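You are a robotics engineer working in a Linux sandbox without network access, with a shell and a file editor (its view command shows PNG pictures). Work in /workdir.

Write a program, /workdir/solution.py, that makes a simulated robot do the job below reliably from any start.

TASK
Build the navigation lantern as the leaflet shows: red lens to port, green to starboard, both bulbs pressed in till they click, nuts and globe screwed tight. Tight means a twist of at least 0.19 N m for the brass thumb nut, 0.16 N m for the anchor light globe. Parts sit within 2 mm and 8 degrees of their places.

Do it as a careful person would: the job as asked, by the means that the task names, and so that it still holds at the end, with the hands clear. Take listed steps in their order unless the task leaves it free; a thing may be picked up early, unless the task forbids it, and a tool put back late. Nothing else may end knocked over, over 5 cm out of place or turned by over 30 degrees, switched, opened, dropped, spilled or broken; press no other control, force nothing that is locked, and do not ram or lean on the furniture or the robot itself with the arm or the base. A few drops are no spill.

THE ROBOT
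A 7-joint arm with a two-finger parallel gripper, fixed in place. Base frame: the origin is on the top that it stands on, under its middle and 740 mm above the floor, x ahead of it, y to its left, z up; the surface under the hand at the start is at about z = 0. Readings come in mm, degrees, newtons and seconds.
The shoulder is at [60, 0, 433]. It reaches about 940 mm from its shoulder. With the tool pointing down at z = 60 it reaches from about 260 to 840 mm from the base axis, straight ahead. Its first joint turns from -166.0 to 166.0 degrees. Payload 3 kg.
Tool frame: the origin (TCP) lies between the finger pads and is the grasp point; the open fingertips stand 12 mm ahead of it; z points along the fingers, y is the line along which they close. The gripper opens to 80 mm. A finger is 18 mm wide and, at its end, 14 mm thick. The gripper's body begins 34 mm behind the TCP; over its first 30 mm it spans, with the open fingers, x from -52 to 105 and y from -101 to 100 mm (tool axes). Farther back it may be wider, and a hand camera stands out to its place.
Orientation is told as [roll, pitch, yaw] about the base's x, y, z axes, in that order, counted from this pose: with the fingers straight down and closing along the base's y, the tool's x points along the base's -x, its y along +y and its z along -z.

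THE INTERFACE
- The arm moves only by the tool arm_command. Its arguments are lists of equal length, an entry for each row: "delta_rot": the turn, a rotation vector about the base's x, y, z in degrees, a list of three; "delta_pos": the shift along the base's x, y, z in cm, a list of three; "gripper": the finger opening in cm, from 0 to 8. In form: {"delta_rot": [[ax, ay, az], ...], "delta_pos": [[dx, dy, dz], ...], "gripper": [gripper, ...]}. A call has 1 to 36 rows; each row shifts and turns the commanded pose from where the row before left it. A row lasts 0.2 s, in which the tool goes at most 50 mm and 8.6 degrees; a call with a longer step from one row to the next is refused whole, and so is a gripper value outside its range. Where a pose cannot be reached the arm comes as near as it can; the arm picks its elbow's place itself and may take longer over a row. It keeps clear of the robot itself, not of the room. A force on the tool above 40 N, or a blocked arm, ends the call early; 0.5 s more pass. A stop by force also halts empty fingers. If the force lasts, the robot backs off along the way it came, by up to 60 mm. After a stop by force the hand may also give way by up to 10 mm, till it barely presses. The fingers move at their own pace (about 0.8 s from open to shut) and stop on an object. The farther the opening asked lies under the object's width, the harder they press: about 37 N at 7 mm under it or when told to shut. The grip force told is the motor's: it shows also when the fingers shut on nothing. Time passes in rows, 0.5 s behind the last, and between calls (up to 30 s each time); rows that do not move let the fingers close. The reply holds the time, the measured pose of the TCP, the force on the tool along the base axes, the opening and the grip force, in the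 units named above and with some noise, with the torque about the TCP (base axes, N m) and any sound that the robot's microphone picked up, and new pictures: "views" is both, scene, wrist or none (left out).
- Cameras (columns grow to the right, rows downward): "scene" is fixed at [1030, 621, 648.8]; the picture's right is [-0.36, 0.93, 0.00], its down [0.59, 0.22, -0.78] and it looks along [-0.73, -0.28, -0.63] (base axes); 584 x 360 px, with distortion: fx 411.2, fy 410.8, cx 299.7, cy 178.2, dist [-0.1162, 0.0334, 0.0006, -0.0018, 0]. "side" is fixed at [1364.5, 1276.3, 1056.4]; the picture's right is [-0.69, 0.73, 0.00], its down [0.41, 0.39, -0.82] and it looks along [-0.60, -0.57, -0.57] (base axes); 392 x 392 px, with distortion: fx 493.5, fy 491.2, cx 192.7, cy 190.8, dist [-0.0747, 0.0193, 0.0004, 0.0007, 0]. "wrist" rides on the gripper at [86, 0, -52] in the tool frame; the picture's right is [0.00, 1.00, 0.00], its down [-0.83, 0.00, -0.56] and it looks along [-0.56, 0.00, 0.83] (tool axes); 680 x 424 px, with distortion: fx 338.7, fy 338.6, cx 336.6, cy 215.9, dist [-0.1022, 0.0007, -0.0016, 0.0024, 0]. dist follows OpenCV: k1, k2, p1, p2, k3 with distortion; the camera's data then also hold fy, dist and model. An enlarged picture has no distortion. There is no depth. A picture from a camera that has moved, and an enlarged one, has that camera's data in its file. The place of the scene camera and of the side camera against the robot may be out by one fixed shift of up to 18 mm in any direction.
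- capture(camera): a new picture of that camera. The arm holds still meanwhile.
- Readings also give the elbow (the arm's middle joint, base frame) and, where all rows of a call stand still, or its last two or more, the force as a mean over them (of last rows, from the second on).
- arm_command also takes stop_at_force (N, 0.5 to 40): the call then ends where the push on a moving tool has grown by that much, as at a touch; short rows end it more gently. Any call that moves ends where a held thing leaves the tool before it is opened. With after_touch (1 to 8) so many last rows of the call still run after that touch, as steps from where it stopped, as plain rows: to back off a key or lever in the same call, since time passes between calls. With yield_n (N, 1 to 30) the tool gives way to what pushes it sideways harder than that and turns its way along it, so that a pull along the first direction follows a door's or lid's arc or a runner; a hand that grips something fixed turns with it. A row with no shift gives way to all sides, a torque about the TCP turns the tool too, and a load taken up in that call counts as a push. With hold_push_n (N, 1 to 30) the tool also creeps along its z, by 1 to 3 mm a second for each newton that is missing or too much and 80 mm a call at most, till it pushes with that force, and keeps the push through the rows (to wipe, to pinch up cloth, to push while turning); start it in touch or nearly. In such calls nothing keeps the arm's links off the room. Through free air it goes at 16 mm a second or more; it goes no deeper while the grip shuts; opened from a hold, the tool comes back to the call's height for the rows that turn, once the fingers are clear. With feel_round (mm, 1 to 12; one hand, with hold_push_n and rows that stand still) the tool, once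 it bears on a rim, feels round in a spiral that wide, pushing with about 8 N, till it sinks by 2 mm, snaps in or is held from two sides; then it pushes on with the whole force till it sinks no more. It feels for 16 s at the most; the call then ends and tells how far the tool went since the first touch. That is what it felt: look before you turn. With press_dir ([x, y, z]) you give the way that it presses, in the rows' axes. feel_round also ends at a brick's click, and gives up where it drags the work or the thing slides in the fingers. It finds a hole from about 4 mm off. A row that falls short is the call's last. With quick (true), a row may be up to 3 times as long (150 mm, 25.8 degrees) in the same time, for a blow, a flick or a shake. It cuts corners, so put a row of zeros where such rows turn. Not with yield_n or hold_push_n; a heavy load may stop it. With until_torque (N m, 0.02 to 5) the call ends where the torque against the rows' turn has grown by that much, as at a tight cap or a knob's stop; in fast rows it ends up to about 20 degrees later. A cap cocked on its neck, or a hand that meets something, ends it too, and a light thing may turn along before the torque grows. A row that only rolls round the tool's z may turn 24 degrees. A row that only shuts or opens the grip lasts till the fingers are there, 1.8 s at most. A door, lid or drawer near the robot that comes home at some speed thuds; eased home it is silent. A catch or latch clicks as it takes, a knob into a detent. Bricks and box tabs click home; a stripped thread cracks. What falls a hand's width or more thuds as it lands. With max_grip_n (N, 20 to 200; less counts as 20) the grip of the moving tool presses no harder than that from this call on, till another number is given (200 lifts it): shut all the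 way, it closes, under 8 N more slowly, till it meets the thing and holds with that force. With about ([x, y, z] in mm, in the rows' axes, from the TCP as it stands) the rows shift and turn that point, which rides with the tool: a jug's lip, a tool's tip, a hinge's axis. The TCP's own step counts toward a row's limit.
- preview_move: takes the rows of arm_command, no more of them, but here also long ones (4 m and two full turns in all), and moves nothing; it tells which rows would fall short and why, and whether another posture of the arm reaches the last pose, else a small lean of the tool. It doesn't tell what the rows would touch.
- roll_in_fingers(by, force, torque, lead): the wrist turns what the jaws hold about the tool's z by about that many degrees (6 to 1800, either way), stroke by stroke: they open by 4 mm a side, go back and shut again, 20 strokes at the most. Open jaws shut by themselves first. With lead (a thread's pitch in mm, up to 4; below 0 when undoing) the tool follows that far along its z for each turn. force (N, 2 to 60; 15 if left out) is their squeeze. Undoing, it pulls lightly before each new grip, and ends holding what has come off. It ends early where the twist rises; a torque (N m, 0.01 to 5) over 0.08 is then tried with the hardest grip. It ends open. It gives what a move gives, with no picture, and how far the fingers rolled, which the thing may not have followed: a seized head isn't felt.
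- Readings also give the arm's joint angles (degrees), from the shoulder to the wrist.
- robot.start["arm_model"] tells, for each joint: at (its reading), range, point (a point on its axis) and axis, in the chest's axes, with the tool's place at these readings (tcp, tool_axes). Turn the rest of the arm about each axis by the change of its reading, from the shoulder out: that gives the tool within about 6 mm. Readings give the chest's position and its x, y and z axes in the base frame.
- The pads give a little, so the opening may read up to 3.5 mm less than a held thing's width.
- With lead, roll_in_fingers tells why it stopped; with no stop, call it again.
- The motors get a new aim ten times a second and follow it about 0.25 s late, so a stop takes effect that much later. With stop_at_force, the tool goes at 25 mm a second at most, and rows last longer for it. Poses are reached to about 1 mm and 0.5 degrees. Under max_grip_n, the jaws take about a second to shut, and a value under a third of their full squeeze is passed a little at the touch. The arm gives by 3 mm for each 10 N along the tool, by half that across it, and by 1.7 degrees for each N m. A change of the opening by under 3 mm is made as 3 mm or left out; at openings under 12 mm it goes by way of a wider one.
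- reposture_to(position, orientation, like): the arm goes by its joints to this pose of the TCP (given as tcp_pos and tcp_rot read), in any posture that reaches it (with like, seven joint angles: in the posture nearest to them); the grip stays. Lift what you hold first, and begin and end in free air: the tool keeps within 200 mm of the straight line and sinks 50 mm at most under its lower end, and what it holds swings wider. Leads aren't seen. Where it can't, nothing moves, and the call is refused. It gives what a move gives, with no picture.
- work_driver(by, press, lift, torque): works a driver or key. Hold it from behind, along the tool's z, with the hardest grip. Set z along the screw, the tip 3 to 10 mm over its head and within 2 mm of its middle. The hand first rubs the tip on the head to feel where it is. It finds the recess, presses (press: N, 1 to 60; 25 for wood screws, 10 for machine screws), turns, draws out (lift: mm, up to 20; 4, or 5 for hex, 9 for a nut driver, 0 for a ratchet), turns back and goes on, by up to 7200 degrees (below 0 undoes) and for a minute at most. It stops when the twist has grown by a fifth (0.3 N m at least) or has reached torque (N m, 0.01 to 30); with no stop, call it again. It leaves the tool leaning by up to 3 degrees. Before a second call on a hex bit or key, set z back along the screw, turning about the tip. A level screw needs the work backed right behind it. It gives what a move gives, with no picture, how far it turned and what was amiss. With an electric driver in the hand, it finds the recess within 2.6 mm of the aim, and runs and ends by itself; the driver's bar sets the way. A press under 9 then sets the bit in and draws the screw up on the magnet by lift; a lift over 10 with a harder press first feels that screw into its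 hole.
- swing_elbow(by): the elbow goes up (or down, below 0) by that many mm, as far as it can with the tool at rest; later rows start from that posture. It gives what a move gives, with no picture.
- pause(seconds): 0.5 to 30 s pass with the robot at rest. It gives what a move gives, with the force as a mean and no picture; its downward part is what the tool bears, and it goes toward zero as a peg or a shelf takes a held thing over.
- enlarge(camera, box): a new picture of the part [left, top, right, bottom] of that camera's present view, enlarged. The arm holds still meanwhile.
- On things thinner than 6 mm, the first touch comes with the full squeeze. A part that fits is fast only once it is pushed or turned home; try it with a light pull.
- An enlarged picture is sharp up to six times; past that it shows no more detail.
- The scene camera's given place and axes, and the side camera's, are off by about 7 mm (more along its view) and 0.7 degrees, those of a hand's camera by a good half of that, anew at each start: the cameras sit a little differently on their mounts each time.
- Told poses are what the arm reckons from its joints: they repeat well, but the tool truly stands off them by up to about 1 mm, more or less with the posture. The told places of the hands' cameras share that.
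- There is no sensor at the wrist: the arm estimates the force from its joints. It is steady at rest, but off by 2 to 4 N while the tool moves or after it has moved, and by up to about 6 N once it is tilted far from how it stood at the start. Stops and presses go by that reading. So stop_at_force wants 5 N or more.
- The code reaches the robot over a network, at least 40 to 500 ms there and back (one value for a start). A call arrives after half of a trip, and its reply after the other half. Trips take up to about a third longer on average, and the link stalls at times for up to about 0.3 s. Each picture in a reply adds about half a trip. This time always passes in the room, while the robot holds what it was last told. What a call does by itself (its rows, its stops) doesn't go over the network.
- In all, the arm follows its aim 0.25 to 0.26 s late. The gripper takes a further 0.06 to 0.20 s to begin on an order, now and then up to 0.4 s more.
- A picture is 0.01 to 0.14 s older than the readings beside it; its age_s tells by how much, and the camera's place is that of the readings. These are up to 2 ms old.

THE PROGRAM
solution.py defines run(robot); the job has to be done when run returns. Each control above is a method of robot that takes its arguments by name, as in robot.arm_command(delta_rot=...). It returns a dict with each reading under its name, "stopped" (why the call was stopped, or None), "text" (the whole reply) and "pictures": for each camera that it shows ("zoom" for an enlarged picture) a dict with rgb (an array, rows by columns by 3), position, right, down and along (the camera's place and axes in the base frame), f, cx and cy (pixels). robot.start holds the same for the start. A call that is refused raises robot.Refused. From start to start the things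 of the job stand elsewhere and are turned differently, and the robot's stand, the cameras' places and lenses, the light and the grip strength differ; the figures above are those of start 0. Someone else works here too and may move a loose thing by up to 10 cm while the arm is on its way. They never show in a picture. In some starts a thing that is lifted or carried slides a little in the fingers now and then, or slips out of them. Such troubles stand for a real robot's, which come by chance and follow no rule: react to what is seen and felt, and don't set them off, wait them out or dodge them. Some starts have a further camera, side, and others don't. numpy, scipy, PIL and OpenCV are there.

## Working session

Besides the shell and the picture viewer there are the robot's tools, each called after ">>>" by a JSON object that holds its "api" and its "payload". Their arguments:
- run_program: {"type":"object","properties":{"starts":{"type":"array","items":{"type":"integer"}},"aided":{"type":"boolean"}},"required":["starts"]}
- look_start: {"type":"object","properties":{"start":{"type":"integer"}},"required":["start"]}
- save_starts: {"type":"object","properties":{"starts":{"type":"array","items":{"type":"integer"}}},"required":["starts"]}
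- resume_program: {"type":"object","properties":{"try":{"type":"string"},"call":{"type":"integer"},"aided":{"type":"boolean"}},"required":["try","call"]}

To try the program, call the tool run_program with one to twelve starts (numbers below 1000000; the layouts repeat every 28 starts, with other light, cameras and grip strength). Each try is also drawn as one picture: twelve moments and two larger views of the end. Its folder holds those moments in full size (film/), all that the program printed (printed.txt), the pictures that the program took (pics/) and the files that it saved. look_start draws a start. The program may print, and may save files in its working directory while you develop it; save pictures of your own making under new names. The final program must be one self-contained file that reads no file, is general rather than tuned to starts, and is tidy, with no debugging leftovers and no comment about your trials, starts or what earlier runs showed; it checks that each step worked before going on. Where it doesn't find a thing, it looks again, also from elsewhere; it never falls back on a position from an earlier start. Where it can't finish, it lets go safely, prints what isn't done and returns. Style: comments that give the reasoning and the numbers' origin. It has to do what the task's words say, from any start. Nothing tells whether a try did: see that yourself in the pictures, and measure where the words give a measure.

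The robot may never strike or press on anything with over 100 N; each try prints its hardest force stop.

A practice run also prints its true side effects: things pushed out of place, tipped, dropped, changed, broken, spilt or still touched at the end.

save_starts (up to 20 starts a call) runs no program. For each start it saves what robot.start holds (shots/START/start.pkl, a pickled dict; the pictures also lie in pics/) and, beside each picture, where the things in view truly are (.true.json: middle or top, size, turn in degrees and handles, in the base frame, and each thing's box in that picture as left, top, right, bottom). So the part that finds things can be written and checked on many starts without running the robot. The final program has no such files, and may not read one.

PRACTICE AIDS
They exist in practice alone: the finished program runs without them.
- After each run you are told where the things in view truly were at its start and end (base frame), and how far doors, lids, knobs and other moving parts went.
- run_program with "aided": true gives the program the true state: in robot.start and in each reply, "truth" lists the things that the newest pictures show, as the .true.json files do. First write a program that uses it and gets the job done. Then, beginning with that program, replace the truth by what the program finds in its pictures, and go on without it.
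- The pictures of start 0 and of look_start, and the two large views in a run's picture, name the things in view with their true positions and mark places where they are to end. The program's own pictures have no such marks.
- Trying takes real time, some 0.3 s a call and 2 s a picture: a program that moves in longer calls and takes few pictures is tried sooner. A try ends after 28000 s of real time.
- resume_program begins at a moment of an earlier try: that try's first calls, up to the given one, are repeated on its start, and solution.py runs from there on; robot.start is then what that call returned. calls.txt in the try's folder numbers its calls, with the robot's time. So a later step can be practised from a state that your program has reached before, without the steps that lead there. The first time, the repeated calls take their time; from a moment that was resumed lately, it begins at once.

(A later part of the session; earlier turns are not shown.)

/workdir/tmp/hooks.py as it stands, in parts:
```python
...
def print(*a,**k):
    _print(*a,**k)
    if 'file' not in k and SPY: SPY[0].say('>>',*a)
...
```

```bash
cd /workdir && cat src/10_geom.py src/dev_log.py tmp/hooks.py build.py trc tmp/ed.py tmp/st.py
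```

```text
import copy
import itertools
from collections import namedtuple

import cv2
import numpy as np
from scipy.spatial.transform import Rotation

# ---------------------------------------------------------------------------------------------
# Poses (4 x 4, millimetres) and shapes
# ---------------------------------------------------------------------------------------------

X, Y, Z = np.eye(3)
FINGERS_DOWN = np.diag([-1.0, 1.0, -1.0])


def unit(v):
    v = np.asarray(v, float)
    return v / np.maximum(np.linalg.norm(v, axis=-1, keepdims=True), 1e-12)


def turn(axis, degrees=1.0):
    return Rotation.from_rotvec(np.radians(np.asarray(axis, float) * degrees)).as_matrix()


def rotvec(R):
    return np.degrees(Rotation.from_matrix(R[:3, :3]).as_rotvec())


def pose(p=(0, 0, 0), R=None):
    T = np.eye(4)
    T[:3, 3] = p
    if R is not None:
        T[:3, :3] = R
    return T


def inv(T):
    return pose(-T[:3, :3].T @ T[:3, 3], T[:3, :3].T)


def carry(T, points):
    return np.asarray(points, float) @ T[:3, :3].T + T[:3, 3]


def shifted(T, by):
    return pose(T[:3, 3] + by, T[:3, :3])


def twist(v):
    """A small motion: three shifts in mm, then three turns in degrees."""
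    return pose(v[:3], turn(v[3:]))


def untwist(T):
    return np.r_[T[:3, 3], rotvec(T)]


def angle(a, b):
    return np.degrees(np.arccos(np.clip(np.dot(unit(a), unit(b)), -1, 1)))


def heading(v):
    return np.degrees(np.arctan2(v[1], v[0]))


def wrap(degrees):
    return (degrees + 180) % 360 - 180


def prism(outline, z0, z1):
    """The faces of an upright prism on a convex, anticlockwise outline."""
    low = [(x, y, z0) for x, y in outline]
    high = [(x, y, z1) for x, y in outline]
    sides = [[low[i - 1], low[i], high[i], high[i - 1]] for i in range(len(low))]
    return [np.array(f, float) for f in sides + [high, low[::-1]]]


def block(x0, x1, y0, y1, z0, z1):
    return prism([(x0, y0), (x1, y0), (x1, y1), (x0, y1)], z0, z1)


def lathe(profile, span=360.0, n=32):
    """The faces made by turning a closed, anticlockwise (radius, height) profile about z."""
    a = np.radians(np.linspace(-span / 2, span / 2, n + 1))
    rings = [np.c_[r * np.cos(a), r * np.sin(a), np.full(n + 1, z)] for r, z in profile]
    faces = []
    for k in range(len(profile)):
        u, v = rings[k - 1], rings[k]
        if profile[k - 1][0] == 0 and profile[k][0] == 0:
            continue
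        if profile[k - 1][0] == 0:
            faces.append(v[:0:-1])
        elif profile[k][0] == 0:
            faces.append(u[:-1])
        else:
            faces += [np.array([u[i], u[i + 1], v[i + 1], v[i]]) for i in range(n)]
    if span < 360:
        faces += [np.array([r[0] for r in rings]), np.array([r[-1] for r in rings[::-1]])]
    return faces


def moved(faces, T):
    return [carry(T, f) for f in faces]


class Shape:
    """A solid of convex faces, with the edges that a camera could see of it."""

    def __init__(self, faces):
        self.faces = faces
        self.normals = unit([np.cross(f, np.roll(f, -1, 0)).sum(0) for f in faces])
        self.triangles = np.array([f[[0, i, i + 1]] for f in faces for i in range(1, len(f) - 1)])
        self.corners = np.unique(np.round(np.vstack(faces), 4), axis=0)
        self.middle = (self.corners.min(0) + self.corners.max(0)) / 2
        self.radius = np.linalg.norm(self.corners - self.middle, axis=1).max()
        waiting, edges = {}, []
        for k, f in enumerate(faces):
            keys = [tuple(np.round(p, 3) + 0.0) for p in f]
            for i in range(len(f)):
                other = waiting.pop((keys[i], keys[i - 1]), None)
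                if other is None:
                    waiting[keys[i - 1], keys[i]] = k
                else:
                    edges.append((f[i - 1], f[i], self.normals[k], self.normals[other]))
        self.start, self.end, self.left, self.right = np.array(edges).transpose(1, 0, 2)
        self.crease = (self.left * self.right).sum(1) < np.cos(np.radians(40))

    def surface(self, step):
        """Points about step apart on the faces, corners and edges among them."""
        rings = []
        for f in self.faces:
            middle, run = f.mean(0), np.roll(f, -1, 0) - f
            inward = np.linalg.norm(np.cross(unit(run), f - middle), axis=1).min()
            outline = np.vstack([np.linspace(p, p + d, int(np.linalg.norm(d) / step) + 2)
                                 for p, d in zip(f, run)])
            rings += [middle + s * (outline - middle) for s in np.arange(1, 0, -step / inward)]
        points = np.vstack([self.corners] + rings)
        first = np.unique(np.round(points / step * 1.5), axis=0, return_index=True)[1]
        return points[first].astype(np.float32)
import pickle, time, traceback
np.set_printoptions(precision=2, suppress=True, linewidth=200)
class Spy:
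    """dev only: records all calls"""
    def __init__(self, robot):
        self._r = robot; self.start = robot.start; self.Refused = robot.Refused; self.log = [('start', {}, robot.start)]
        self._f = open('trace.txt', 'w'); self._p = open('log.pkl', 'wb'); pickle.dump(self.log[0], self._p); self.n = 0
    def say(self, *a):
        print('   #', *a, file=self._f, flush=True)
    def __getattr__(self, name):
        fn = getattr(self._r, name)
        def call(**kw):
            self.n += 1
            short = {k: v for k, v in kw.items() if k not in ('delta_pos', 'delta_rot', 'gripper', 'like')}
            for k in ('position', 'orientation', 'box'):
                if k in short: short[k] = np.round(short[k], 1).tolist()
            if 'delta_pos' in kw:
                short = dict(n=len(kw['gripper']), d=np.round(np.sum(kw['delta_pos'], 0) * 10, 1).tolist(), r=np.round(np.sum(kw['delta_rot'], 0), 1).tolist(), g=round(kw['gripper'][-1] * 10, 1), **short)
            try: r = fn(**kw)
            except Exception as e:
                print(self.n, name, short, 'REFUSED', e, file=self._f, flush=True); pickle.dump((name, kw, None), self._p); raise
            known = ('time', 'tcp_pos', 'tcp_rot', 'wrist_force', 'wrist_torque', 'width', 'grasp_force', 'joint angles', 'elbow', 'chest position', 'chest axes', 'text', 'pictures', 'truth', 'stopped', "joints allow a turn about the tool's z of")
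            extra = [l for l in r['text'].split('\n') if l.split(':')[0] not in known and not l.startswith(('zoom', 'wrist', 'scene', 'side', 'picture'))]
            s = ''
            if 'tcp_pos' in r and name not in ('enlarge', 'capture'): s = 't%.0f p%s r%s F%s M%s w%s g%s' % (r['time'], r['tcp_pos'], r['tcp_rot'], r['wrist_force'], r['wrist_torque'], r['width'], r['grasp_force'])
            print(self.n, name, str(short).replace("'", '').replace(', ', ','), '->', s.replace(', ', ','), r['stopped'] or '', ' | '.join(extra), file=self._f, flush=True)
            r2 = dict(r)
            if 'pictures' in r2: r2['pictures'] = {k: dict(v, rgb=cv2.imencode('.png', v['rgb'])[1]) for k, v in r2['pictures'].items()}
            pickle.dump((name, kw, r2), self._p); self._p.flush()
            return r
        return call
# dev hooks: logging, overlays, state save/restore
import os
def _overlay(view,items,gam=0.6):
    im=(255*(view.rgb/255.)**gam).astype(np.uint8)[...,::-1].copy()
    for shape,T in items:
        Tc=inv(view.camera)@T
        try: P,al,rim=visible_edges(view,shape,Tc,count=250)
        except Exception: continue
        for (u,v),r in zip(view.pixels(carry(Tc,P)),rim): im[int(round(v)),int(round(u))]=(0,0,255) if r else (255,255,0)
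    return im
def _snap(b,name,items): cv2.imwrite('o%04d_%s.jpg'%(b.robot.n,name.replace(' ','_')),_overlay(b.last,items),[1,92])
def _wrap(cls,name):
    def deco(f):
        old=getattr(cls,name); setattr(cls,name,lambda self,*a,**k: f(old,self,*a,**k))
    return deco
def _f(v): return str(np.round(v,1).tolist()).replace(' ','')
@_wrap(Bench,'look')
def _(old,b,*a,**k): b.last=old(b,*a,**k); return b.last
@_wrap(Bench,'notice')
def _(old,b,view,*a,**k):
    t=time.process_time(); was=list(b.loose); r=old(b,view,*a,**k); last,b.last=b.last,view
    b.robot.say('notice %.1fs'%(time.process_time()-t),['%s r%d %s s%.1f'%(p.kind.name,p.kind.rest_of(p.T),_f(p.middle()),p.sharp) for p in r],'gone',[p.kind.name for p in was if p not in b.loose])
    _snap(b,'notice%d'%(id(view)%997),[(p.kind.shape,p.T) for p in b.loose]); b.last=last; return r
@_wrap(Bench,'foot_in')
def _(old,b,view,*a):
    F=old(b,view,*a); b.robot.say('foot',np.round(untwist(inv(b.foot)@F),2)); return F
@_wrap(Hand,'plan')
def _(old,b,part,*a):
    t=time.process_time(); c=old(b,part,*a)
    b.robot.say('plan %.1fs'%(time.process_time()-t),part.kind.name,c and 'cost %.1f final %s w%.0f o%.0f T%d tilt %.0f>%.0f to %s r%d'%(c.cost,c.final,c.width,c.opening,c.touch,angle((part.T@c.reach)[:3,2],-Z),angle(c.put[:3,2],-Z),_f(c.target[:3,3]),part.kind.rest_of(c.target))); return c
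@_wrap(Hand,'replan')
def _(old,b,*a):
    c=old(b,*a); b.robot.say('REPLAN',c.final,_f(c.target[:3,3])); return c
@_wrap(Hand,'inspect')
def _(old,b):
    T=b.held.T; s=old(b); b.robot.say('inhand',b.held.kind.name,'%.2f'%s,np.round(untwist(b.held.T@inv(T)),1),'w',b.arm.width)
    _snap(b,'hand',[(b.held.kind.shape,b.last.tool@b.held.T)]); return s
@_wrap(Hand,'put_in')
def _(old,b,*a,**k):
    n=b.robot.n; T=old(b,*a,**k); b.robot.say('put_in',b.held.kind.name,'height %.1f'%(b.arm.tool-T)[2,3],'calls',b.robot.n-n); return T
@_wrap(Job,'sits')
def _(old,b,part):
    r=old(b,part); b.robot.say('sits',part.kind.name,'%.2f'%r[1],np.round(untwist(inv(part.T)@r[0]),1)); _snap(b,'sits',[(part.kind.shape,r[0])]); return r
@_wrap(Job,'nut_gap')
def _(old,b,stud):
    r=old(b,stud); b.robot.say('gap %.2f sup %.2f'%(r[1],r[0]),np.round(untwist(inv(b.foot)@r[2]),1)); _snap(b,'gap',[(DECK,r[2]),(NUT,r[2]@stud@pose([0,0,5+r[1]]))]); return r
_print=print
def print(*a,**k):
    _print(*a,**k)
    if 'file' not in k and SPY: SPY[0].say('>>',*a)
SPY=[]
def save_state(b,k):
    pk=lambda L:[(p.kind.name,p.T,p.sharp) for p in L]
    st=dict(mount=b.mount,foot=b.foot,leaf=b.leaflet[1],khaki=b.khaki,on_tool=b.on_tool,aim=b.arm.aim,opening=b.arm.opening,loose=pk(b.loose),mounted=pk(b.mounted),call=b.robot.n,k=k,start=b.robot.start0)
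    pickle.dump(st,open('state%02d.pkl'%k,'wb')); b.robot.say('STATE',k,'call',b.robot.n)
def load_state(robot,path):
    st=pickle.load(open(path,'rb')); now=robot.start; robot.start=robot.start0=st['start']; b=Job(robot); b.arm.note(now); robot.n=st['call']; K={k.name:k for k in KINDS}
    b.mount,b.foot,b.khaki,b.on_tool,b.arm.aim,b.arm.opening=[st[k] for k in('mount','foot','khaki','on_tool','aim','opening')]; b.leaflet=leaflet_room(3),st['leaf']
    b.loose,b.mounted=[[Part(K[n],T,None,s) for n,T,s in st[x]] for x in('loose','mounted')]
    return b,st['k']
def dev_run(robot,stop=99,resume=None,skip=(),then=None):
    robot=Spy(robot); SPY.append(robot); robot.start0=dict(robot.start,pictures={'wrist':robot.start['pictures']['wrist']}) if not resume else None; t0=time.time()
    job,k=load_state(robot,resume) if resume else (Job(robot),0)
    steps=list(job.steps())
    while k<min(stop,len(steps)):
        if k not in skip:
            if not job.attempt(*steps[k][1:]): print('NOT DONE',k,steps[k][0]); break
            robot.say('DONE',k,steps[k][0],'t%.0f real %.0f'%(job.arm.reply['time'],time.time()-t0))
        k+=1; save_state(job,k)
    else: print('reached',k,'t%.0f real %.0f calls %d'%(job.arm.reply['time'],time.time()-t0,robot.n))
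    if then: then(job)
    job.attempt(job.withdraw)
import sys,glob
# python build.py -> final; python build.py "dev_run(robot, stop=3)" -> dev build
main=sys.argv[1] if len(sys.argv)>1 else None
files=sorted(glob.glob('/workdir/src/[0-9]*.py'))
if main: files+=['/workdir/src/dev_log.py','/workdir/tmp/hooks.py']+sys.argv[2:]
text='\n\n\n'.join(open(f).read().strip('\n') for f in files)+'\n'
if main: text+='def run(robot):\n    '+main+'\n'
open('/workdir/solution.py','w').write(text); compile(text,'solution.py','exec')
print(len(text.split('\n')),'lines')
#!/bin/bash
# tr RUN [from to] : compact trace
f=$(ls -d /workdir/runs/*$1 | tail -1)/trace.txt
sed -e 's/stopped in row \([0-9]*\): the force on the tool changed by as much as was asked.*/STOP@\1/' -e 's/the commanded pose.*//' -e 's/arm_command //' -e 's/reposture_to {[^}]*}/JUMP/' -e 's/ M\[[^]]*\]//' -e 's/enlarge {camera: wrist,box: \([^}]*\)}.*/LOOK \1/' -e 's/mean force: \[[^]]*\]//' -e 's/,r: \[-\?0.0,-\?0.0,-\?0.0\]//' $f | awk -v a=${2:-0} -v b=${3:-99999} '/^[0-9]/{n=$1} n>=a && n<=b' | cut -c1-${W:-230}
def sub(f,a,b,n=1):
    f='/workdir/'+(f if '/' in f else __import__('glob').glob('/workdir/src/'+f+'*')[0][9:])
    s=open(f).read(); assert s.count(a)>=1,(f,a[:60]); open(f,'w').write(s.replace(a,b) if n==0 else s.replace(a,b,n))
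def cut(f,a,z,b):
    "replace from the start of a up to (not including) z by b"
    f='/workdir/'+(f if '/' in f else __import__('glob').glob('/workdir/src/'+f+'*')[0][9:])
    s=open(f).read(); i=s.index(a); j=s.index(z,i) if z else len(s); open(f,'w').write(s[:i]+b+s[j:])
exec(open('/workdir/tmp/dev.py').read()); exec(open('/workdir/tmp/truth.py').read())
class R_: pass
def rundir(run): return sorted(glob.glob('/workdir/runs/*'+run))[-1]
def state(run,k):
    st=pickle.load(open(rundir(run)+'/state%02d.pkl'%k,'rb')); r=R_(); r.start=st['start']; b=Job(r); K={k.name:k for k in KINDS}
    b.mount,b.foot,b.khaki,b.on_tool=[st[k] for k in('mount','foot','khaki','on_tool')]; b.leaflet=leaflet_room(3),st['leaf']
    b.loose,b.mounted=[[Part(K[n],T,None,s) for n,T,s in st[x]] for x in('loose','mounted')]
    return b
def view_at(b,L,i):
    b.arm.note([e[2] for e in L[:i] if e[2] and 'width' in e[2]][-1]); return b.seen(L[i][2]['pictures']['zoom'])
def recal(run):
    b=state(run,1); L=loadlog(run); V=[view_at(b,L,i) for i,e in enumerate(L[:20]) if e[0]=='enlarge'][1:5]
    b.foot=pose(b.foot[:3,3],turn(Z,heading(b.foot[:3,0]))); b.calibrate(V,5); b.calibrate(V,4,True); return b,L,V
```

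View /workdir/start0/pics/000_scene.png

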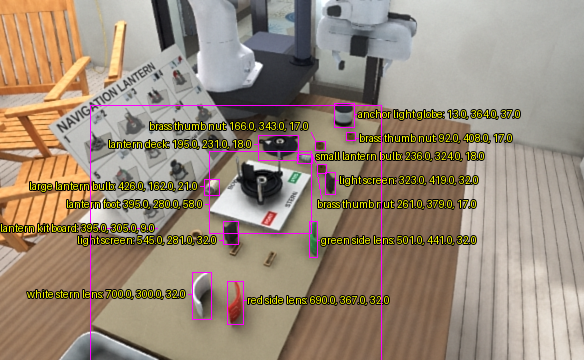

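```bash
cd /workdir && ls runs | tail -12; grep -n "DONE\|STATE" runs/*025_start4/trace.txt | cut -c1-120 | grep DONE; cat tmp/seat.py | head -40
```

```text
022_start42
022_start43
022_start46
022_start47
022_start49
023_start0
023_start3
024_start0
025_start1
025_start2
025_start4
025_start6
21:   # DONE 0 find the lantern's foot and its parts t32 real 76
97:   # DONE 1 press the large bulb in t154 real 279
135:   # DONE 2 set the port screen in t198 real 347
167:   # DONE 3 set the starboard screen in t238 real 429
219:   # DONE 4 set the red lens in to port t315 real 606
253:   # DONE 5 set the green lens in to starboard t357 real 679
285:   # DONE 6 set the stern lens in t402 real 766
318:   # DONE 7 put the deck on t451 real 872
351:   # DONE 8 put the bow nut on t494 real 940
386:   # DONE 9 run the bow nut down t586 real 1133
416:   # DONE 10 put the port nut on t627 real 1204
447:   # DONE 11 run the port nut down t687 real 1310
479:   # DONE 12 put the starboard nut on t729 real 1367
500:   # DONE 13 run the starboard nut down t772 real 1452
578:   # DONE 14 tighten the bow nut t1164 real 2288
595:   # DONE 15 tighten the port nut t1204 real 2391
765:   # DONE 16 tighten the starboard nut t2112 real 5017
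782:   # DONE 17 tighten the bow nut again, as the deck has settled t2162 real 5150
870:   # DONE 18 tighten the port nut again, as the deck has settled t2640 real 6610
917:   # DONE 19 tighten the starboard nut again, as the deck has settled t2895 real 7289
992:   # DONE 20 press the small bulb in t2995 real 7457
1022:   # DONE 21 put the globe on t3037 real 7533
1036:   # DONE 22 screw the globe tight t3100 real 7681
exec(open('/workdir/tmp/st.py').read()); import re
for run in sys.argv[1:]:
    b,L,V=recal(run); lines=open(rundir(run)+'/trace.txt').read().split('\n'); last=sorted(glob.glob(rundir(run)+'/state*.pkl'))[-1]; s=state(run,int(last[-6:-4]))
    M=[Part(p.kind,b.foot@inv(s.foot)@p.T) for p in s.mounted]; k=0; stud=0; ng=0; print(run)
    for j,l in enumerate(lines):
        if '# sits' in l and k<7:
            i=int(lines[j-1].split()[0]); v=view_at(b,L,i); b.mounted=M[:k+1]; b.look=lambda *a:v; T,sup=b.sits(M[k]); print(' ',M[k].kind.name,'%.2f'%sup,untwist(inv(M[k].T)@T)); k+=1
        if '# DONE' in l: n=int(l.split()[2])+1; stud=(n-8)//2 if n<14 else (n-14)%3; ng=0
        if '# gap' in l and ng<(3 if n<14 else 1):
            ng+=1; i=int(lines[j-1].split()[0]); vs=[view_at(b,L,i-1),view_at(b,L,i)]; b.look=lambda *a:vs.pop(0); b.mounted=M[:7]; sup,gap,D=b.nut_gap(STUDS[stud]); D=inv(b.foot)@D
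            print('  step',n,'gap %.2f %.2f'%(gap,sup),'nut top %.2f'%carry(D@STUDS[stud],[0,0,5+gap+15.4])[2],untwist(D).round(1))
```

```bash
cd /workdir && f=runs/*025_start4/trace.txt; sed -n 351,386p $f | cut -c1-260 | sed -e 's/the commanded pose.*//' -e 's/arm_command //' -e 's/reposture_to {[^}]*}/JUMP/' -e 's/enlarge {camera: wrist,box: \([^}]*\)}.*/LOOK/' | cut -c1-200; echo; grep -n "roll_in" $f | cut -c1-330 | sed -n '1,12p'
```

```text
   # DONE 8 put the bow nut on t494 real 940
   # STATE 9 call 248
249 JUMP -> t495 p[394.6,224.1,143.3] r[-0.1,0.0,44.9] F[-0.4,-2.8,-1.4] M[0.49,-0.1,0.18] w31.6 g0.0  
250 {n: 1,d: [0.0,0.0,0.0],r: [0.0,0.0,0.0],g: 80.0} -> t497 p[394.5,223.8,143.3] r[-0.1,0.0,45.0] F[-0.5,-2.7,-1.4] M[0.5,-0.14,0.18] w79.6 g0.0  mean force: [-0.42, -2.76, -1.41]
251 LOOK
   # foot [ 0.63  1.52  0.75 -0.24  0.19  0.08]
252 LOOK
   # gap 6.05 sup 0.93 [ 0.3  0.5 92.1 -0.7 -0.1  0.2]
253 {n: 1,d: [0.0,0.0,0.0],r: [0.0,0.0,0.0],g: 34.0} -> t500 p[394.5,223.8,143.2] r[-0.1,0.0,44.9] F[-0.4,-2.8,-1.4] M[0.5,-0.14,0.18] w34.5 g0.1  mean force: [-0.41, -2.78, -1.45]
254 {n: 6,d: [1.0,-0.2,-28.8],r: [0.0,0.0,0.0],g: 34.0,stop_at_force: 8} -> t502 p[395.9,223.8,115.0] r[-0.1,0.0,45.0] F[-0.1,-1.7,-0.4] M[0.34,0.02,0.07] w34.5 g0.0  
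255 {n: 25,d: [0.0,0.0,-0.8],r: [0.0,0.0,-105.3],g: 34.0,max_grip_n: 20} -> t508 p[396.1,223.9,114.1] r[0.1,0.1,-60.4] F[1.1,-2.2,-1.4] M[0.29,-0.01,0.0] w33.9 g0.0  
256 {n: 28,d: [0.0,0.0,0.0],r: [0.0,0.0,-29.0],g: 34.0,max_grip_n: 20} -> t516 p[396.1,224.3,113.7] r[0.0,0.0,-89.3] F[0.0,-2.5,-2.0] M[0.38,-0.04,0.1] w33.9 g0.1  
257 {n: 29,d: [0.0,0.0,0.0],r: [0.0,0.0,-6.2],g: 34.0,max_grip_n: 20} -> t524 p[396.2,224.1,113.8] r[0.1,0.0,-95.6] F[-0.5,-2.6,-1.8] M[0.31,-0.12,-0.03] w33.9 g0.1  
258 {n: 30,d: [0.0,0.0,0.0],r: [0.0,0.0,-1.0],g: 34.0,max_grip_n: 20} -> t532 p[395.6,224.1,113.9] r[-0.1,0.1,-96.7] F[1.5,-3.0,-2.5] M[0.4,-0.05,-0.02] w33.9 g0.1  
259 {n: 30,d: [0.0,0.0,0.0],r: [0.0,0.0,-0.4],g: 34.0,max_grip_n: 20} -> t539 p[395.7,224.2,114.2] r[0.0,-0.1,-96.8] F[-1.2,-2.1,-1.9] M[0.29,-0.24,0.12] w33.9 g0.1  
260 {n: 30,d: [0.0,0.0,0.0],r: [0.0,0.0,0.3],g: 34.0,max_grip_n: 20} -> t547 p[395.6,223.7,113.8] r[0.1,0.0,-96.8] F[0.5,-2.4,-3.1] M[0.21,-0.03,0.16] w33.9 g0.1  
261 {n: 30,d: [0.0,0.0,0.0],r: [0.0,0.0,-0.4],g: 34.0,max_grip_n: 20} -> t555 p[395.7,224.0,113.9] r[0.0,-0.1,-97.2] F[0.9,-3.0,-1.3] M[0.42,-0.02,0.06] w33.8 g0.1  
262 {n: 2,d: [0.0,0.0,30.0],r: [5.5,-8.3,-0.0],g: 34.0} -> t557 p[395.8,223.9,144.0] r[7.6,6.4,-96.6] F[0.1,-2.4,-0.6] M[0.44,0.01,0.1] w33.8 g0.0  
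263 JUMP -> t559 p[394.2,224.2,143.4] r[0.0,0.1,-75.3] F[-0.3,-2.0,-1.9] M[0.38,-0.07,0.13] w33.8 g0.1  
264 {n: 1,d: [0.0,0.0,0.0],r: [0.0,0.0,0.0],g: 80.0} -> t561 p[394.3,224.2,143.3] r[0.0,0.1,-74.8] F[-0.2,-1.9,-1.5] M[0.39,-0.01,0.11] w79.6 g0.3  mean force: [-0.14, -1.86, -1.55]
265 LOOK
   # foot [ 1.38 -0.9   0.51  0.03  0.05  0.02]
266 LOOK
   # gap 2.29 sup 0.93 [ 1.1 -0.9 90.4 -0.4  0.5 -0.1]
267 {n: 1,d: [0.0,0.0,0.0],r: [0.0,0.0,0.0],g: 34.0} -> t564 p[394.3,224.3,143.1] r[0.0,0.1,-74.8] F[-0.2,-1.8,-1.4] M[0.39,-0.02,0.12] w33.8 g0.1  mean force: [-0.16, -1.83, -1.47]
268 {n: 7,d: [-0.8,-1.3,-31.1],r: [0.0,0.0,0.0],g: 34.0,stop_at_force: 8} -> t566 p[393.9,222.2,113.1] r[0.1,0.1,-74.8] F[0.8,-1.2,-1.6] M[0.21,0.03,0.22] w33.8 g0.1  
269 {n: 30,d: [0.0,0.0,-0.8],r: [0.0,0.0,3.6],g: 34.0,max_grip_n: 20} -> t574 p[393.8,222.3,112.2] r[0.1,-0.2,-71.4] F[-0.8,-2.4,-1.6] M[0.39,-0.16,0.06] w33.9 g0.1  
270 {n: 30,d: [0.0,0.0,0.0],r: [0.0,0.0,0.5],g: 34.0,max_grip_n: 20} -> t582 p[394.0,222.6,111.9] r[0.2,-0.1,-70.9] F[0.4,-1.2,-1.2] M[0.31,0.04,0.05] w33.8 g0.0  
271 {n: 1,d: [0.0,0.0,30.0],r: [0.0,0.0,0.0],g: 34.0} -> t583 p[393.6,222.5,141.3] r[0.2,-0.1,-70.9] F[0.8,-1.8,-0.9] M[0.32,0.08,-0.09] w33.8 g0.1  
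272 JUMP -> t584 p[394.8,224.0,143.8] r[0.1,-0.1,-59.7] F[-0.2,-2.4,-2.3] M[0.31,-0.11,-0.09] w33.8 g0.0  
273 {n: 1,d: [0.0,0.0,0.0],r: [0.0,0.0,0.0],g: 80.0} -> t586 p[394.5,223.9,143.4] r[0.1,0.0,-59.8] F[-0.3,-2.5,-2.1] M[0.34,-0.14,-0.06] w80.0 g0.0  mean force: [-0.2, -2.43, -2.17]
274 LOOK
   # foot [ 1.65 -0.18  0.1  -0.01 -0.    0.05]
275 LOOK
   # gap 0.55 sup 0.88 [ 1.4 -0.2 93.1 -0.2  3.8  0.2]
   # DONE 9 run the bow nut down t586 real 1133

509:361 roll_in_fingers {by: 579.1601388129956,lead: 1.0,force: 30,torque: 0.35} -> t841 p[395.8,222.6,112.4] r[0.3,-0.6,-52.5] F[-0.6,-1.4,-2.2] M[0.28,-0.06,0.18] w37.8 g0.1  mean force: [-0.67, -1.39, -2.28] | fingers rolled: 579.0 | strokes: 6
519:369 roll_in_fingers {by: 408.97549073466143,lead: 1.0,force: 30,torque: 0.35} -> t905 p[395.3,222.5,112.6] r[0.3,0.0,-65.2] F[0.7,-3.1,-1.8] M[0.45,0.06,0.16] w37.8 g0.1  mean force: [0.79, -3.13, -1.79] | fingers rolled: 409.0 | strokes: 8
529:377 roll_in_fingers {by: 510.44607933778025,lead: 1.0,force: 30,torque: 0.35} -> t969 p[394.6,222.6,111.5] r[0.1,-0.3,22.1] F[-0.5,-1.4,-0.8] M[0.24,-0.18,0.13] w36.8 g0.1  mean force: [-0.48, -1.47, -0.77] | fingers rolled: 510.0 | strokes: 7
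539:385 roll_in_fingers {by: 419.14830695784644,lead: 1.0,force: 30,torque: 0.35} -> t1022 p[394.8,222.8,114.0] r[0.0,0.4,135.7] F[0.9,-1.3,-2.3] M[0.28,0.02,0.22] w38.1 g0.1  mean force: [1.07, -1.16, -2.36] | fingers rolled: 419.0 | strokes: 6
549:393 roll_in_fingers {by: 441.54363393113607,lead: 1.0,force: 30,torque: 0.35} -> t1071 p[395.6,222.6,113.4] r[0.0,0.2,-20.9] F[0.1,-1.1,-0.6] M[0.24,-0.23,0.05] w37.2 g0.1  mean force: [-0.06, -1.36, -0.68] | fingers rolled: 442.0 | strokes: 5
560:401 roll_in_fingers {by: 399.18516075967915,lead: 1.0,force: 30,torque: 0.35} -> t1122 p[395.0,223.0,112.0] r[-0.2,-0.4,-38.4] F[-0.8,-1.5,-2.3] M[0.31,-0.18,0.17] w37.6 g0.0  mean force: [-0.74, -1.74, -2.29] | fingers rolled: 399.0 | strokes: 5
570:409 roll_in_fingers {by: 417.9824118320598,lead: 1.0,force: 30,torque: 0.35} -> t1160 p[395.0,222.8,112.3] r[0.5,-0.4,12.1] F[0.2,-1.6,-0.5] M[0.33,-0.13,0.2] w38.1 g0.1 the twist at the wrist rose to the torque asked for mean force: [0.14, -1.57, -0.56] | fingers rolled: 180.0 | strokes: 4
587:420 roll_in_fingers {by: 615.1636857558585,lead: 1.0,force: 30,torque: 0.35} -> t1200 p[447.9,301.5,114.1] r[0.0,0.1,40.7] F[-0.4,-2.2,-1.6] M[0.35,-0.12,0.03] w37.6 g0.1 it turns too hard, or the strokes slip, at about 0.33 N m mean force: [-0.43, -2.21, -1.58] | fingers rolled: 113.0 | strokes: 4
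604:431 roll_in_fingers {by: 360.0,lead: 1.0,force: 30,torque: 0.35} -> t1242 p[342.4,301.9,115.0] r[0.0,0.0,44.8] F[-1.1,-2.2,-2.1] M[0.38,-0.11,0.14] w37.6 g0.1  mean force: [-1.0, -2.22, -2.1] | fingers rolled: 360.0 | strokes: 4
614:439 roll_in_fingers {by: 360.0,lead: 1.0,force: 30,torque: 0.35} -> t1282 p[342.9,302.1,113.5] r[-0.1,0.2,45.4] F[0.3,-0.8,-1.7] M[0.33,-0.1,0.09] w37.6 g0.0  mean force: [0.37, -0.85, -1.64] | fingers rolled: 360.0 | strokes: 4
624:447 roll_in_fingers {by: 360.0,lead: 1.0,force: 30,torque: 0.35} -> t1325 p[342.5,302.0,113.3] r[-0.1,-0.2,45.5] F[-0.9,-1.6,-1.7] M[0.22,-0.16,0.15] w37.6 g0.0  mean force: [-0.86, -1.56, -1.58] | fingers rolled: 360.0 | strokes: 4
634:455 roll_in_fingers {by: 464.33023816349635,lead: 1.0,force: 30,torque: 0.35} -> t1379 p[342.6,302.1,112.5] r[0.1,0.7,1.4] F[1.2,-1.8,-1.2] M[0.31,-0.12,0.04] w37.2 g0.1  mean force: [0.98, -1.57, -1.18] | fingers rolled: 464.0 | strokes: 6
```

```bash
cd /workdir && ls runs/*025_start4 | grep -v "^o0" | head -50 | tr '\n' ' '; cat runs/*025_start4/printed.txt | tail -30 | cut -c1-300; ls runs/*025_start4/*.txt runs/*025_start4/*.json 2>/dev/null
```

```text
calls.txt film film.png log.pkl pics printed.txt solution.py state01.pkl state02.pkl state03.pkl state04.pkl state05.pkl state06.pkl state07.pkl state08.pkl state09.pkl state10.pkl state11.pkl state12.pkl state13.pkl state14.pkl state15.pkl state16.pkl state17.pkl state18.pkl state19.pkl state20.pkl state21.pkl state22.pkl state23.pkl trace.txt Trouble: the nut does not get tight
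Trouble: the nut does not get tight
Trouble: the nut does not get tight
Trouble: the nut does not get tight
Trouble: the nut does not get tight
reached 23 t3100 real 7681 calls 755
runs/025_start4/calls.txt
runs/025_start4/printed.txt
runs/025_start4/trace.txt
```

```bash
cd /workdir && cat tmp/ins.py | head -30; for s in 1 2 4 6; do echo "-- $s"; grep -h "# put_in" runs/*025_start$s/trace.txt | sed 's/   # put_in //; s/height/h/; s/calls/c/' | tr '\n' ';'; echo; done; W=170 ./trc 025_start2 118 150
```

```text
import sys,re,glob
for run in sys.argv[1:]:
    L=open(sorted(glob.glob('/workdir/runs/*'+run))[-1]+'/trace.txt').read().split('\n'); print(run)
    for i,l in enumerate(L):
        if '# put_in' in l or 'does not go into' in l:
            j=i
            while j>0 and 'DONE' not in L[j] and 'max_grip_n: 30}' not in L[j]: j-=1
            out=[]; on=False
            for m in L[j:i]:
                if '# foot' in m: on=True; out.append('|')
                if not on: continue
                p=re.search(r' p\[(.*?),(.*?),(.*?)\]',m)
                if 'stop_at_force' in m: out.append(('S' if 'stopped in' in m else 'm')+p.group(3))
                if 'feel_round' in m:
                    t=re.search(r'first touch: (\[.*?\])',m); out.append('feel'+(t.group(1).replace(' ','') if t else '')+p.group(3)+('s' if 'sank' in m else '')+('h' if 'held from' in m else ''))
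            s=next((m for m in L[i:i+14] if '# sits' in m),'')
            print(' ',l.strip()[2:].replace('put_in ',''),' '.join(out),re.sub(r'\s+',' ',s[s.find(' 0.'):] if ' 0.' in s else '')[:44])
-- 1
large bulb h 0.6 c 5;screen h 0.1 c 8;screen h 1.5 c 4;red lens h 3.3 c 6;green lens h 0.2 c 20;stern lens h 0.0 c 8;deck h -0.2 c 5;nut h 5.4 c 8;nut h 4.7 c 9;nut h 4.2 c 5;small bulb h 1.2 c 6;globe h -0.1 c 16;
-- 2
large bulb h 0.8 c 4;screen h -0.3 c 5;screen h -0.5 c 5;red lens h -0.5 c 4;green lens h -0.2 c 5;stern lens h -0.3 c 6;deck h -1.3 c 7;nut h 5.5 c 5;nut h 4.3 c 6;
-- 4
large bulb h 0.8 c 6;screen h -1.0 c 8;screen h -1.1 c 6;red lens h 3.5 c 5;green lens h 0.1 c 9;stern lens h -1.1 c 5;deck h 0.1 c 5;nut h 5.5 c 9;nut h 4.5 c 8;nut h 5.4 c 6;small bulb h 0.2 c 6;globe h 4.5 c 6;
-- 6

118 {n: 4,d: [0.0,0.0,60.0],g: 0.0} -> t238 p[255.3,755.1,104.0] r[0.1,-0.2,140.4] F[-0.2,1.5,-1.7] w4.7 g39.7  
119 LOOK [137,182,525,424]
   # inhand red lens 1.00 [-2.   0.4 -1.4 -0.7 -0.3  1.5] w 4.7
120 JUMP -> t243 p[342.4,425.7,156.3] r[-0.2,0.2,-33.7] F[-0.2,1.8,0.5] w4.6 g40.2  
121 LOOK [147,180,538,424]
   # inhand red lens 0.98 [ 0.1 -0.   0.1 -0.   0.4  0. ] w 4.6
122 LOOK [0,0,680,424]
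   # foot [-0.26  0.46  0.19 -0.01  0.07  0.  ]
123 {n: 1,d: [-2.0,1.1,0.0],r: [-0.7,0.3,1.5],g: 0.0} -> t244 p[340.6,427.5,156.7] r[-0.8,-0.1,-32.1] F[0.3,1.4,0.1] w4.6 g39.4  
124 {n: 14,d: [0.0,0.0,-65.1],g: 0.0,stop_at_force: 8} -> t247 p[340.2,427.3,92.2] r[-0.8,-0.1,-32.1] F[-1.3,-0.7,0.6] w4.6 g40.4  
125 {n: 10,d: [0.0,0.0,-14.0],g: 0.0,stop_at_force: 8} -> t250 p[340.4,427.2,79.9] r[-0.8,0.0,-32.1] F[-0.8,-1.2,6.3] w4.6 g40.3  
   # put_in red lens height -0.5 calls 4
126 {n: 1,d: [0.0,0.0,0.0],g: 12.7} -> t252 p[340.2,427.2,79.8] r[-0.8,0.0,-32.1] F[-0.4,1.0,0.4] w12.6 g0.0  
127 {n: 3,d: [0.0,0.0,45.0],g: 12.7} -> t253 p[340.3,427.3,123.0] r[-0.8,0.0,-32.1] F[0.2,-0.4,2.1] w12.6 g0.0  
128 LOOK [181,165,501,364]
   # sits red lens 0.97 [ 1.2  0.7 -0.2  0.4 -0.3  0.3]
   # DONE 4 set the red lens in to port t253 real 434
   # STATE 5 call 128
129 {n: 1,d: [0.0,0.0,15.0],g: 12.7} -> t254 p[340.2,427.2,138.4] r[-0.8,0.0,-32.1] F[-1.8,0.0,1.1] w12.6 g0.0  
130 JUMP -> t256 p[153.6,457.1,137.0] r[0.2,-0.1,-14.9] F[0.4,1.7,-0.9] w12.6 g0.0  
131 {n: 1,d: [0.0,0.0,0.0],g: 80.0} -> t257 p[153.7,457.1,137.2] r[0.1,-0.1,-15.0] F[-0.2,2.0,-0.8] w80.0 g0.1  
132 LOOK [59,24,641,388]
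   # notice 0.5s ['green lens r0 [169.5,451.4,31.3] s1.8'] gone ['green lens']
   # plan 0.2s green lens cost 2.9 final True w4 o16 T0 tilt 0>0 to [321.2,394.5,45.4] r0
133 JUMP -> t263 p[170.3,456.6,104.3] r[-0.1,-0.1,168.5] F[-1.6,0.5,-0.4] w80.0 g0.0  
134 LOOK [152,88,565,345]
   # notice 0.4s ['green lens r0 [169.7,451.0,31.0] s3.4'] gone ['green lens']
135 {n: 1,d: [0.0,0.0,0.0],g: 16.5} -> t266 p[170.6,457.1,105.0] r[-0.1,-0.1,168.4] F[-1.1,0.9,-0.1] w16.0 g0.0  
136 {n: 15,d: [0.2,-0.4,-60.3],r: [0.0,0.0,-0.2],g: 16.5,stop_at_force: 8} -> t270 p[171.0,456.5,44.4] r[-0.1,-0.1,168.4] F[-0.8,0.7,0.0] w16.0 g0.0  
137 {n: 1,d: [0.0,0.0,0.0],g: 0.0,max_grip_n: 30} -> t271 p[171.2,456.6,44.4] r[-0.1,-0.1,167.9] F[0.0,1.3,0.1] w4.6 g39.7  
138 {n: 4,d: [0.0,0.0,60.0],g: 0.0} -> t273 p[171.1,456.3,104.2] r[-0.1,-0.1,167.9] F[-0.3,1.4,0.6] w4.6 g39.6  
139 LOOK [159,164,575,424]
   # inhand green lens 1.00 [-2.4 -0.3 -1.   1.   0.1 -2.8] w 4.6
140 {n: 1,d: [0.0,0.0,15.0],g: 0.0} -> t274 p[170.9,456.3,119.3] r[-0.1,-0.1,167.9] F[-1.1,0.2,0.4] w4.6 g40.1  
141 JUMP -> t277 p[341.8,362.3,171.6] r[0.1,-0.1,34.1] F[-1.5,1.2,-1.1] w4.6 g40.0  
142 LOOK [151,181,541,424]
   # inhand green lens 0.99 [ 0.2 -0.  -0.1  0.   0.1  0. ] w 4.6
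143 LOOK [0,0,680,424]
   # foot [-0.36 -0.08  0.13 -0.06 -0.06  0.04]
144 {n: 1,d: [-2.4,-0.8,0.0],r: [0.9,0.3,-2.8],g: 0.0} -> t278 p[339.7,362.2,171.3] r[0.6,-0.1,30.9] F[-0.6,1.4,0.1] w4.6 g40.2  
145 {n: 16,d: [0.0,0.0,-79.9],g: 0.0,stop_at_force: 8} -> t282 p[339.7,361.7,91.2] r[0.9,-0.3,31.0] F[-0.1,-0.2,0.9] w4.6 g39.6  
146 {n: 3,d: [0.1,0.2,0.0],g: 0.0} -> t283 p[339.9,361.8,91.5] r[0.9,-0.3,31.0] F[-0.5,0.9,-0.6] w4.6 g39.7  
147 {n: 10,d: [0.0,0.0,-14.0],g: 0.0,stop_at_force: 8} -> t286 p[340.2,362.8,80.3] r[0.9,-0.3,31.0] F[-0.1,-0.3,2.1] w4.6 g40.2 STOP@10
   # put_in green lens height -0.2 calls 5
148 {n: 1,d: [0.0,0.0,0.0],g: 12.6} -> t288 p[340.2,362.8,80.3] r[0.9,-0.3,31.0] F[0.1,-0.5,1.9] w12.5 g0.1  
149 {n: 3,d: [0.0,0.0,45.0],g: 12.6} -> t289 p[339.8,362.3,124.9] r[0.9,-0.3,31.0] F[-1.2,-0.4,-0.5] w12.5 g0.0  
150 LOOK [181,160,499,358]
   # sits green lens 0.89 [-0.2 -0.1 -0.4 -0.4 -0.4  0.5]
   # DONE 5 set the green lens in to starboard t289 real 495
   # STATE 6 call 150
```

```bash
cd /workdir && python - <<'E'
import re,glob,numpy as np
for run in ('025_start1','025_start4','025_start2'):
    L=open(glob.glob('runs/*'+run)[0]+'/trace.txt').read().split('\n')
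    for i,l in enumerate(L):
        if '# put_in' in l:
            j=i
            while '# foot' not in L[j]: j-=1
            out=[]; h=float(l.split('height')[1].split()[0])
            P=[(m,re.search(r' p\[(.*?),(.*?),(.*?)\].*F\[(.*?),(.*?),(.*?)\]',m)) for m in L[j:i]]; P=[(m,np.array(p.groups(),float)) for m,p in P if p]
            z0=P[-1][1][2]-h
            for m,p in P[1:]:
                k='feel' if 'feel_round' in m else 'S' if 'stopped in' in m else 'm' if 'stop_at' in m else 's'
                out.append('%s(%.1f,%.1f,%.1f F%.0f)'%(k+('!' if 'sank' in m else ''),*(p[:2]-P[-1][1][:2]),p[2]-z0,p[5]))
            print(run[-1],l.split()[2][:5],' '.join(o for o in out if o[0]!='s' or o is out[-1])[:190])
E
```

```text
1 large m(-1.6,1.2,16.2 F1) S(-0.8,0.1,9.1 F1) feel!(0.0,0.0,0.6 F4)
1 scree m(-0.5,-0.4,10.5 F2) S(0.0,0.0,0.1 F2)
1 scree m(-0.4,1.4,11.4 F1) S(0.0,0.0,1.5 F0)
1 red m(-2.3,0.5,10.1 F2) S(-2.2,1.0,7.0 F1) feel(0.0,0.0,3.3 F9)
1 green m(-0.7,1.2,8.1 F0) S(0.0,0.0,0.2 F2)
1 stern m(-0.8,-0.3,10.5 F1) S(0.0,0.0,0.0 F1)
1 deck m(-0.8,-1.0,18.9 F1) S(-0.5,-1.4,3.3 F3) feel!(0.0,0.0,-0.2 F1)
1 nut m(-1.3,-2.7,13.7 F1) S(-1.6,-3.4,10.0 F2) feel!(0.0,0.0,5.4 F3)
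1 nut m(-1.2,1.2,13.6 F1) S(0.0,0.1,4.9 F-1) feel!(0.0,0.0,4.7 F2)
1 nut m(-0.6,1.6,14.1 F1) S(0.0,0.0,4.3 F1) feel!(0.0,0.0,4.2 F2)
1 small m(-1.1,-0.8,15.6 F2) S(-0.6,-0.3,9.7 F3) feel!(0.0,0.0,1.2 F2)
1 globe m(-0.2,-0.8,16.5 F2) S(0.0,-0.1,0.4 F4) feel(0.0,0.1,-0.1 F15) feel!(0.0,0.0,-0.1 F4)
4 large m(0.2,0.3,15.6 F-1) S(0.2,0.6,10.3 F-0) feel!(0.0,0.0,0.8 F2)
4 scree m(0.0,-0.5,10.7 F-1) m(0.0,0.0,-1.0 F4)
4 scree m(0.1,1.7,10.7 F-1) S(0.3,0.9,4.5 F-1) feel!(0.0,0.0,-1.1 F0)
4 red m(-1.1,-0.7,11.4 F-1) S(-1.0,-0.7,6.4 F-1) feel(0.0,0.0,3.5 F7)
4 green m(1.1,1.2,11.5 F-1) S(0.4,1.8,7.4 F-2) feel!(0.0,0.0,0.1 F-1)
4 stern m(-1.6,-0.5,10.6 F-1) S(-1.2,0.1,5.6 F-1) feel!(0.0,0.0,-1.1 F0)
4 deck m(0.4,-0.3,19.5 F-1) S(0.8,-0.1,3.5 F-1) feel!(0.0,0.0,0.1 F-1)
4 nut m(0.0,-0.4,14.2 F-2) S(-0.1,-0.1,5.6 F-1) feel!(0.0,0.0,5.5 F-1)
4 nut m(0.1,-0.2,13.7 F-1) S(0.9,0.4,5.0 F-1) feel!(0.0,0.0,4.5 F-1)
4 nut m(-1.4,2.6,14.2 F-1) S(-1.5,1.8,10.4 F-2) feel!(0.0,0.0,5.4 F-1)
4 small m(1.2,1.3,15.9 F-1) S(0.2,0.6,9.5 F-1) feel!(0.0,0.0,0.2 F-2)
4 globe m(0.7,0.7,16.2 F-2) S(0.0,0.0,4.6 F-2) feel!(0.0,0.0,4.5 F-2)
2 large m(0.2,-0.4,15.6 F1) S(0.0,0.0,0.8 F4)
2 scree m(2.0,-2.0,10.4 F0) S(2.0,-1.8,6.4 F-0) feel!(0.0,0.0,-0.3 F1)
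2 scree m(-0.3,-2.7,10.4 F-2) S(-0.5,-2.2,5.9 F-0) feel!(0.0,0.0,-0.5 F2)
2 red m(-0.2,0.1,11.8 F1) m(0.0,0.0,-0.5 F6)
2 green m(-0.5,-1.1,10.7 F1) S(0.0,0.0,-0.2 F2)
2 stern m(2.0,0.4,10.8 F0) S(2.0,0.4,6.8 F1) feel!(0.0,0.0,-0.3 F2)
2 deck m(-0.4,0.6,18.9 F0) m(0.0,0.0,-1.3 F6)
2 nut m(1.7,-3.2,13.8 F0) S(2.1,-2.7,9.9 F-0) feel!(0.0,0.0,5.5 F-1)
2 nut m(-0.3,-1.6,14.6 F1) S(-0.3,-1.8,9.9 F1) feel!(0.0,0.0,4.3 F3)
```

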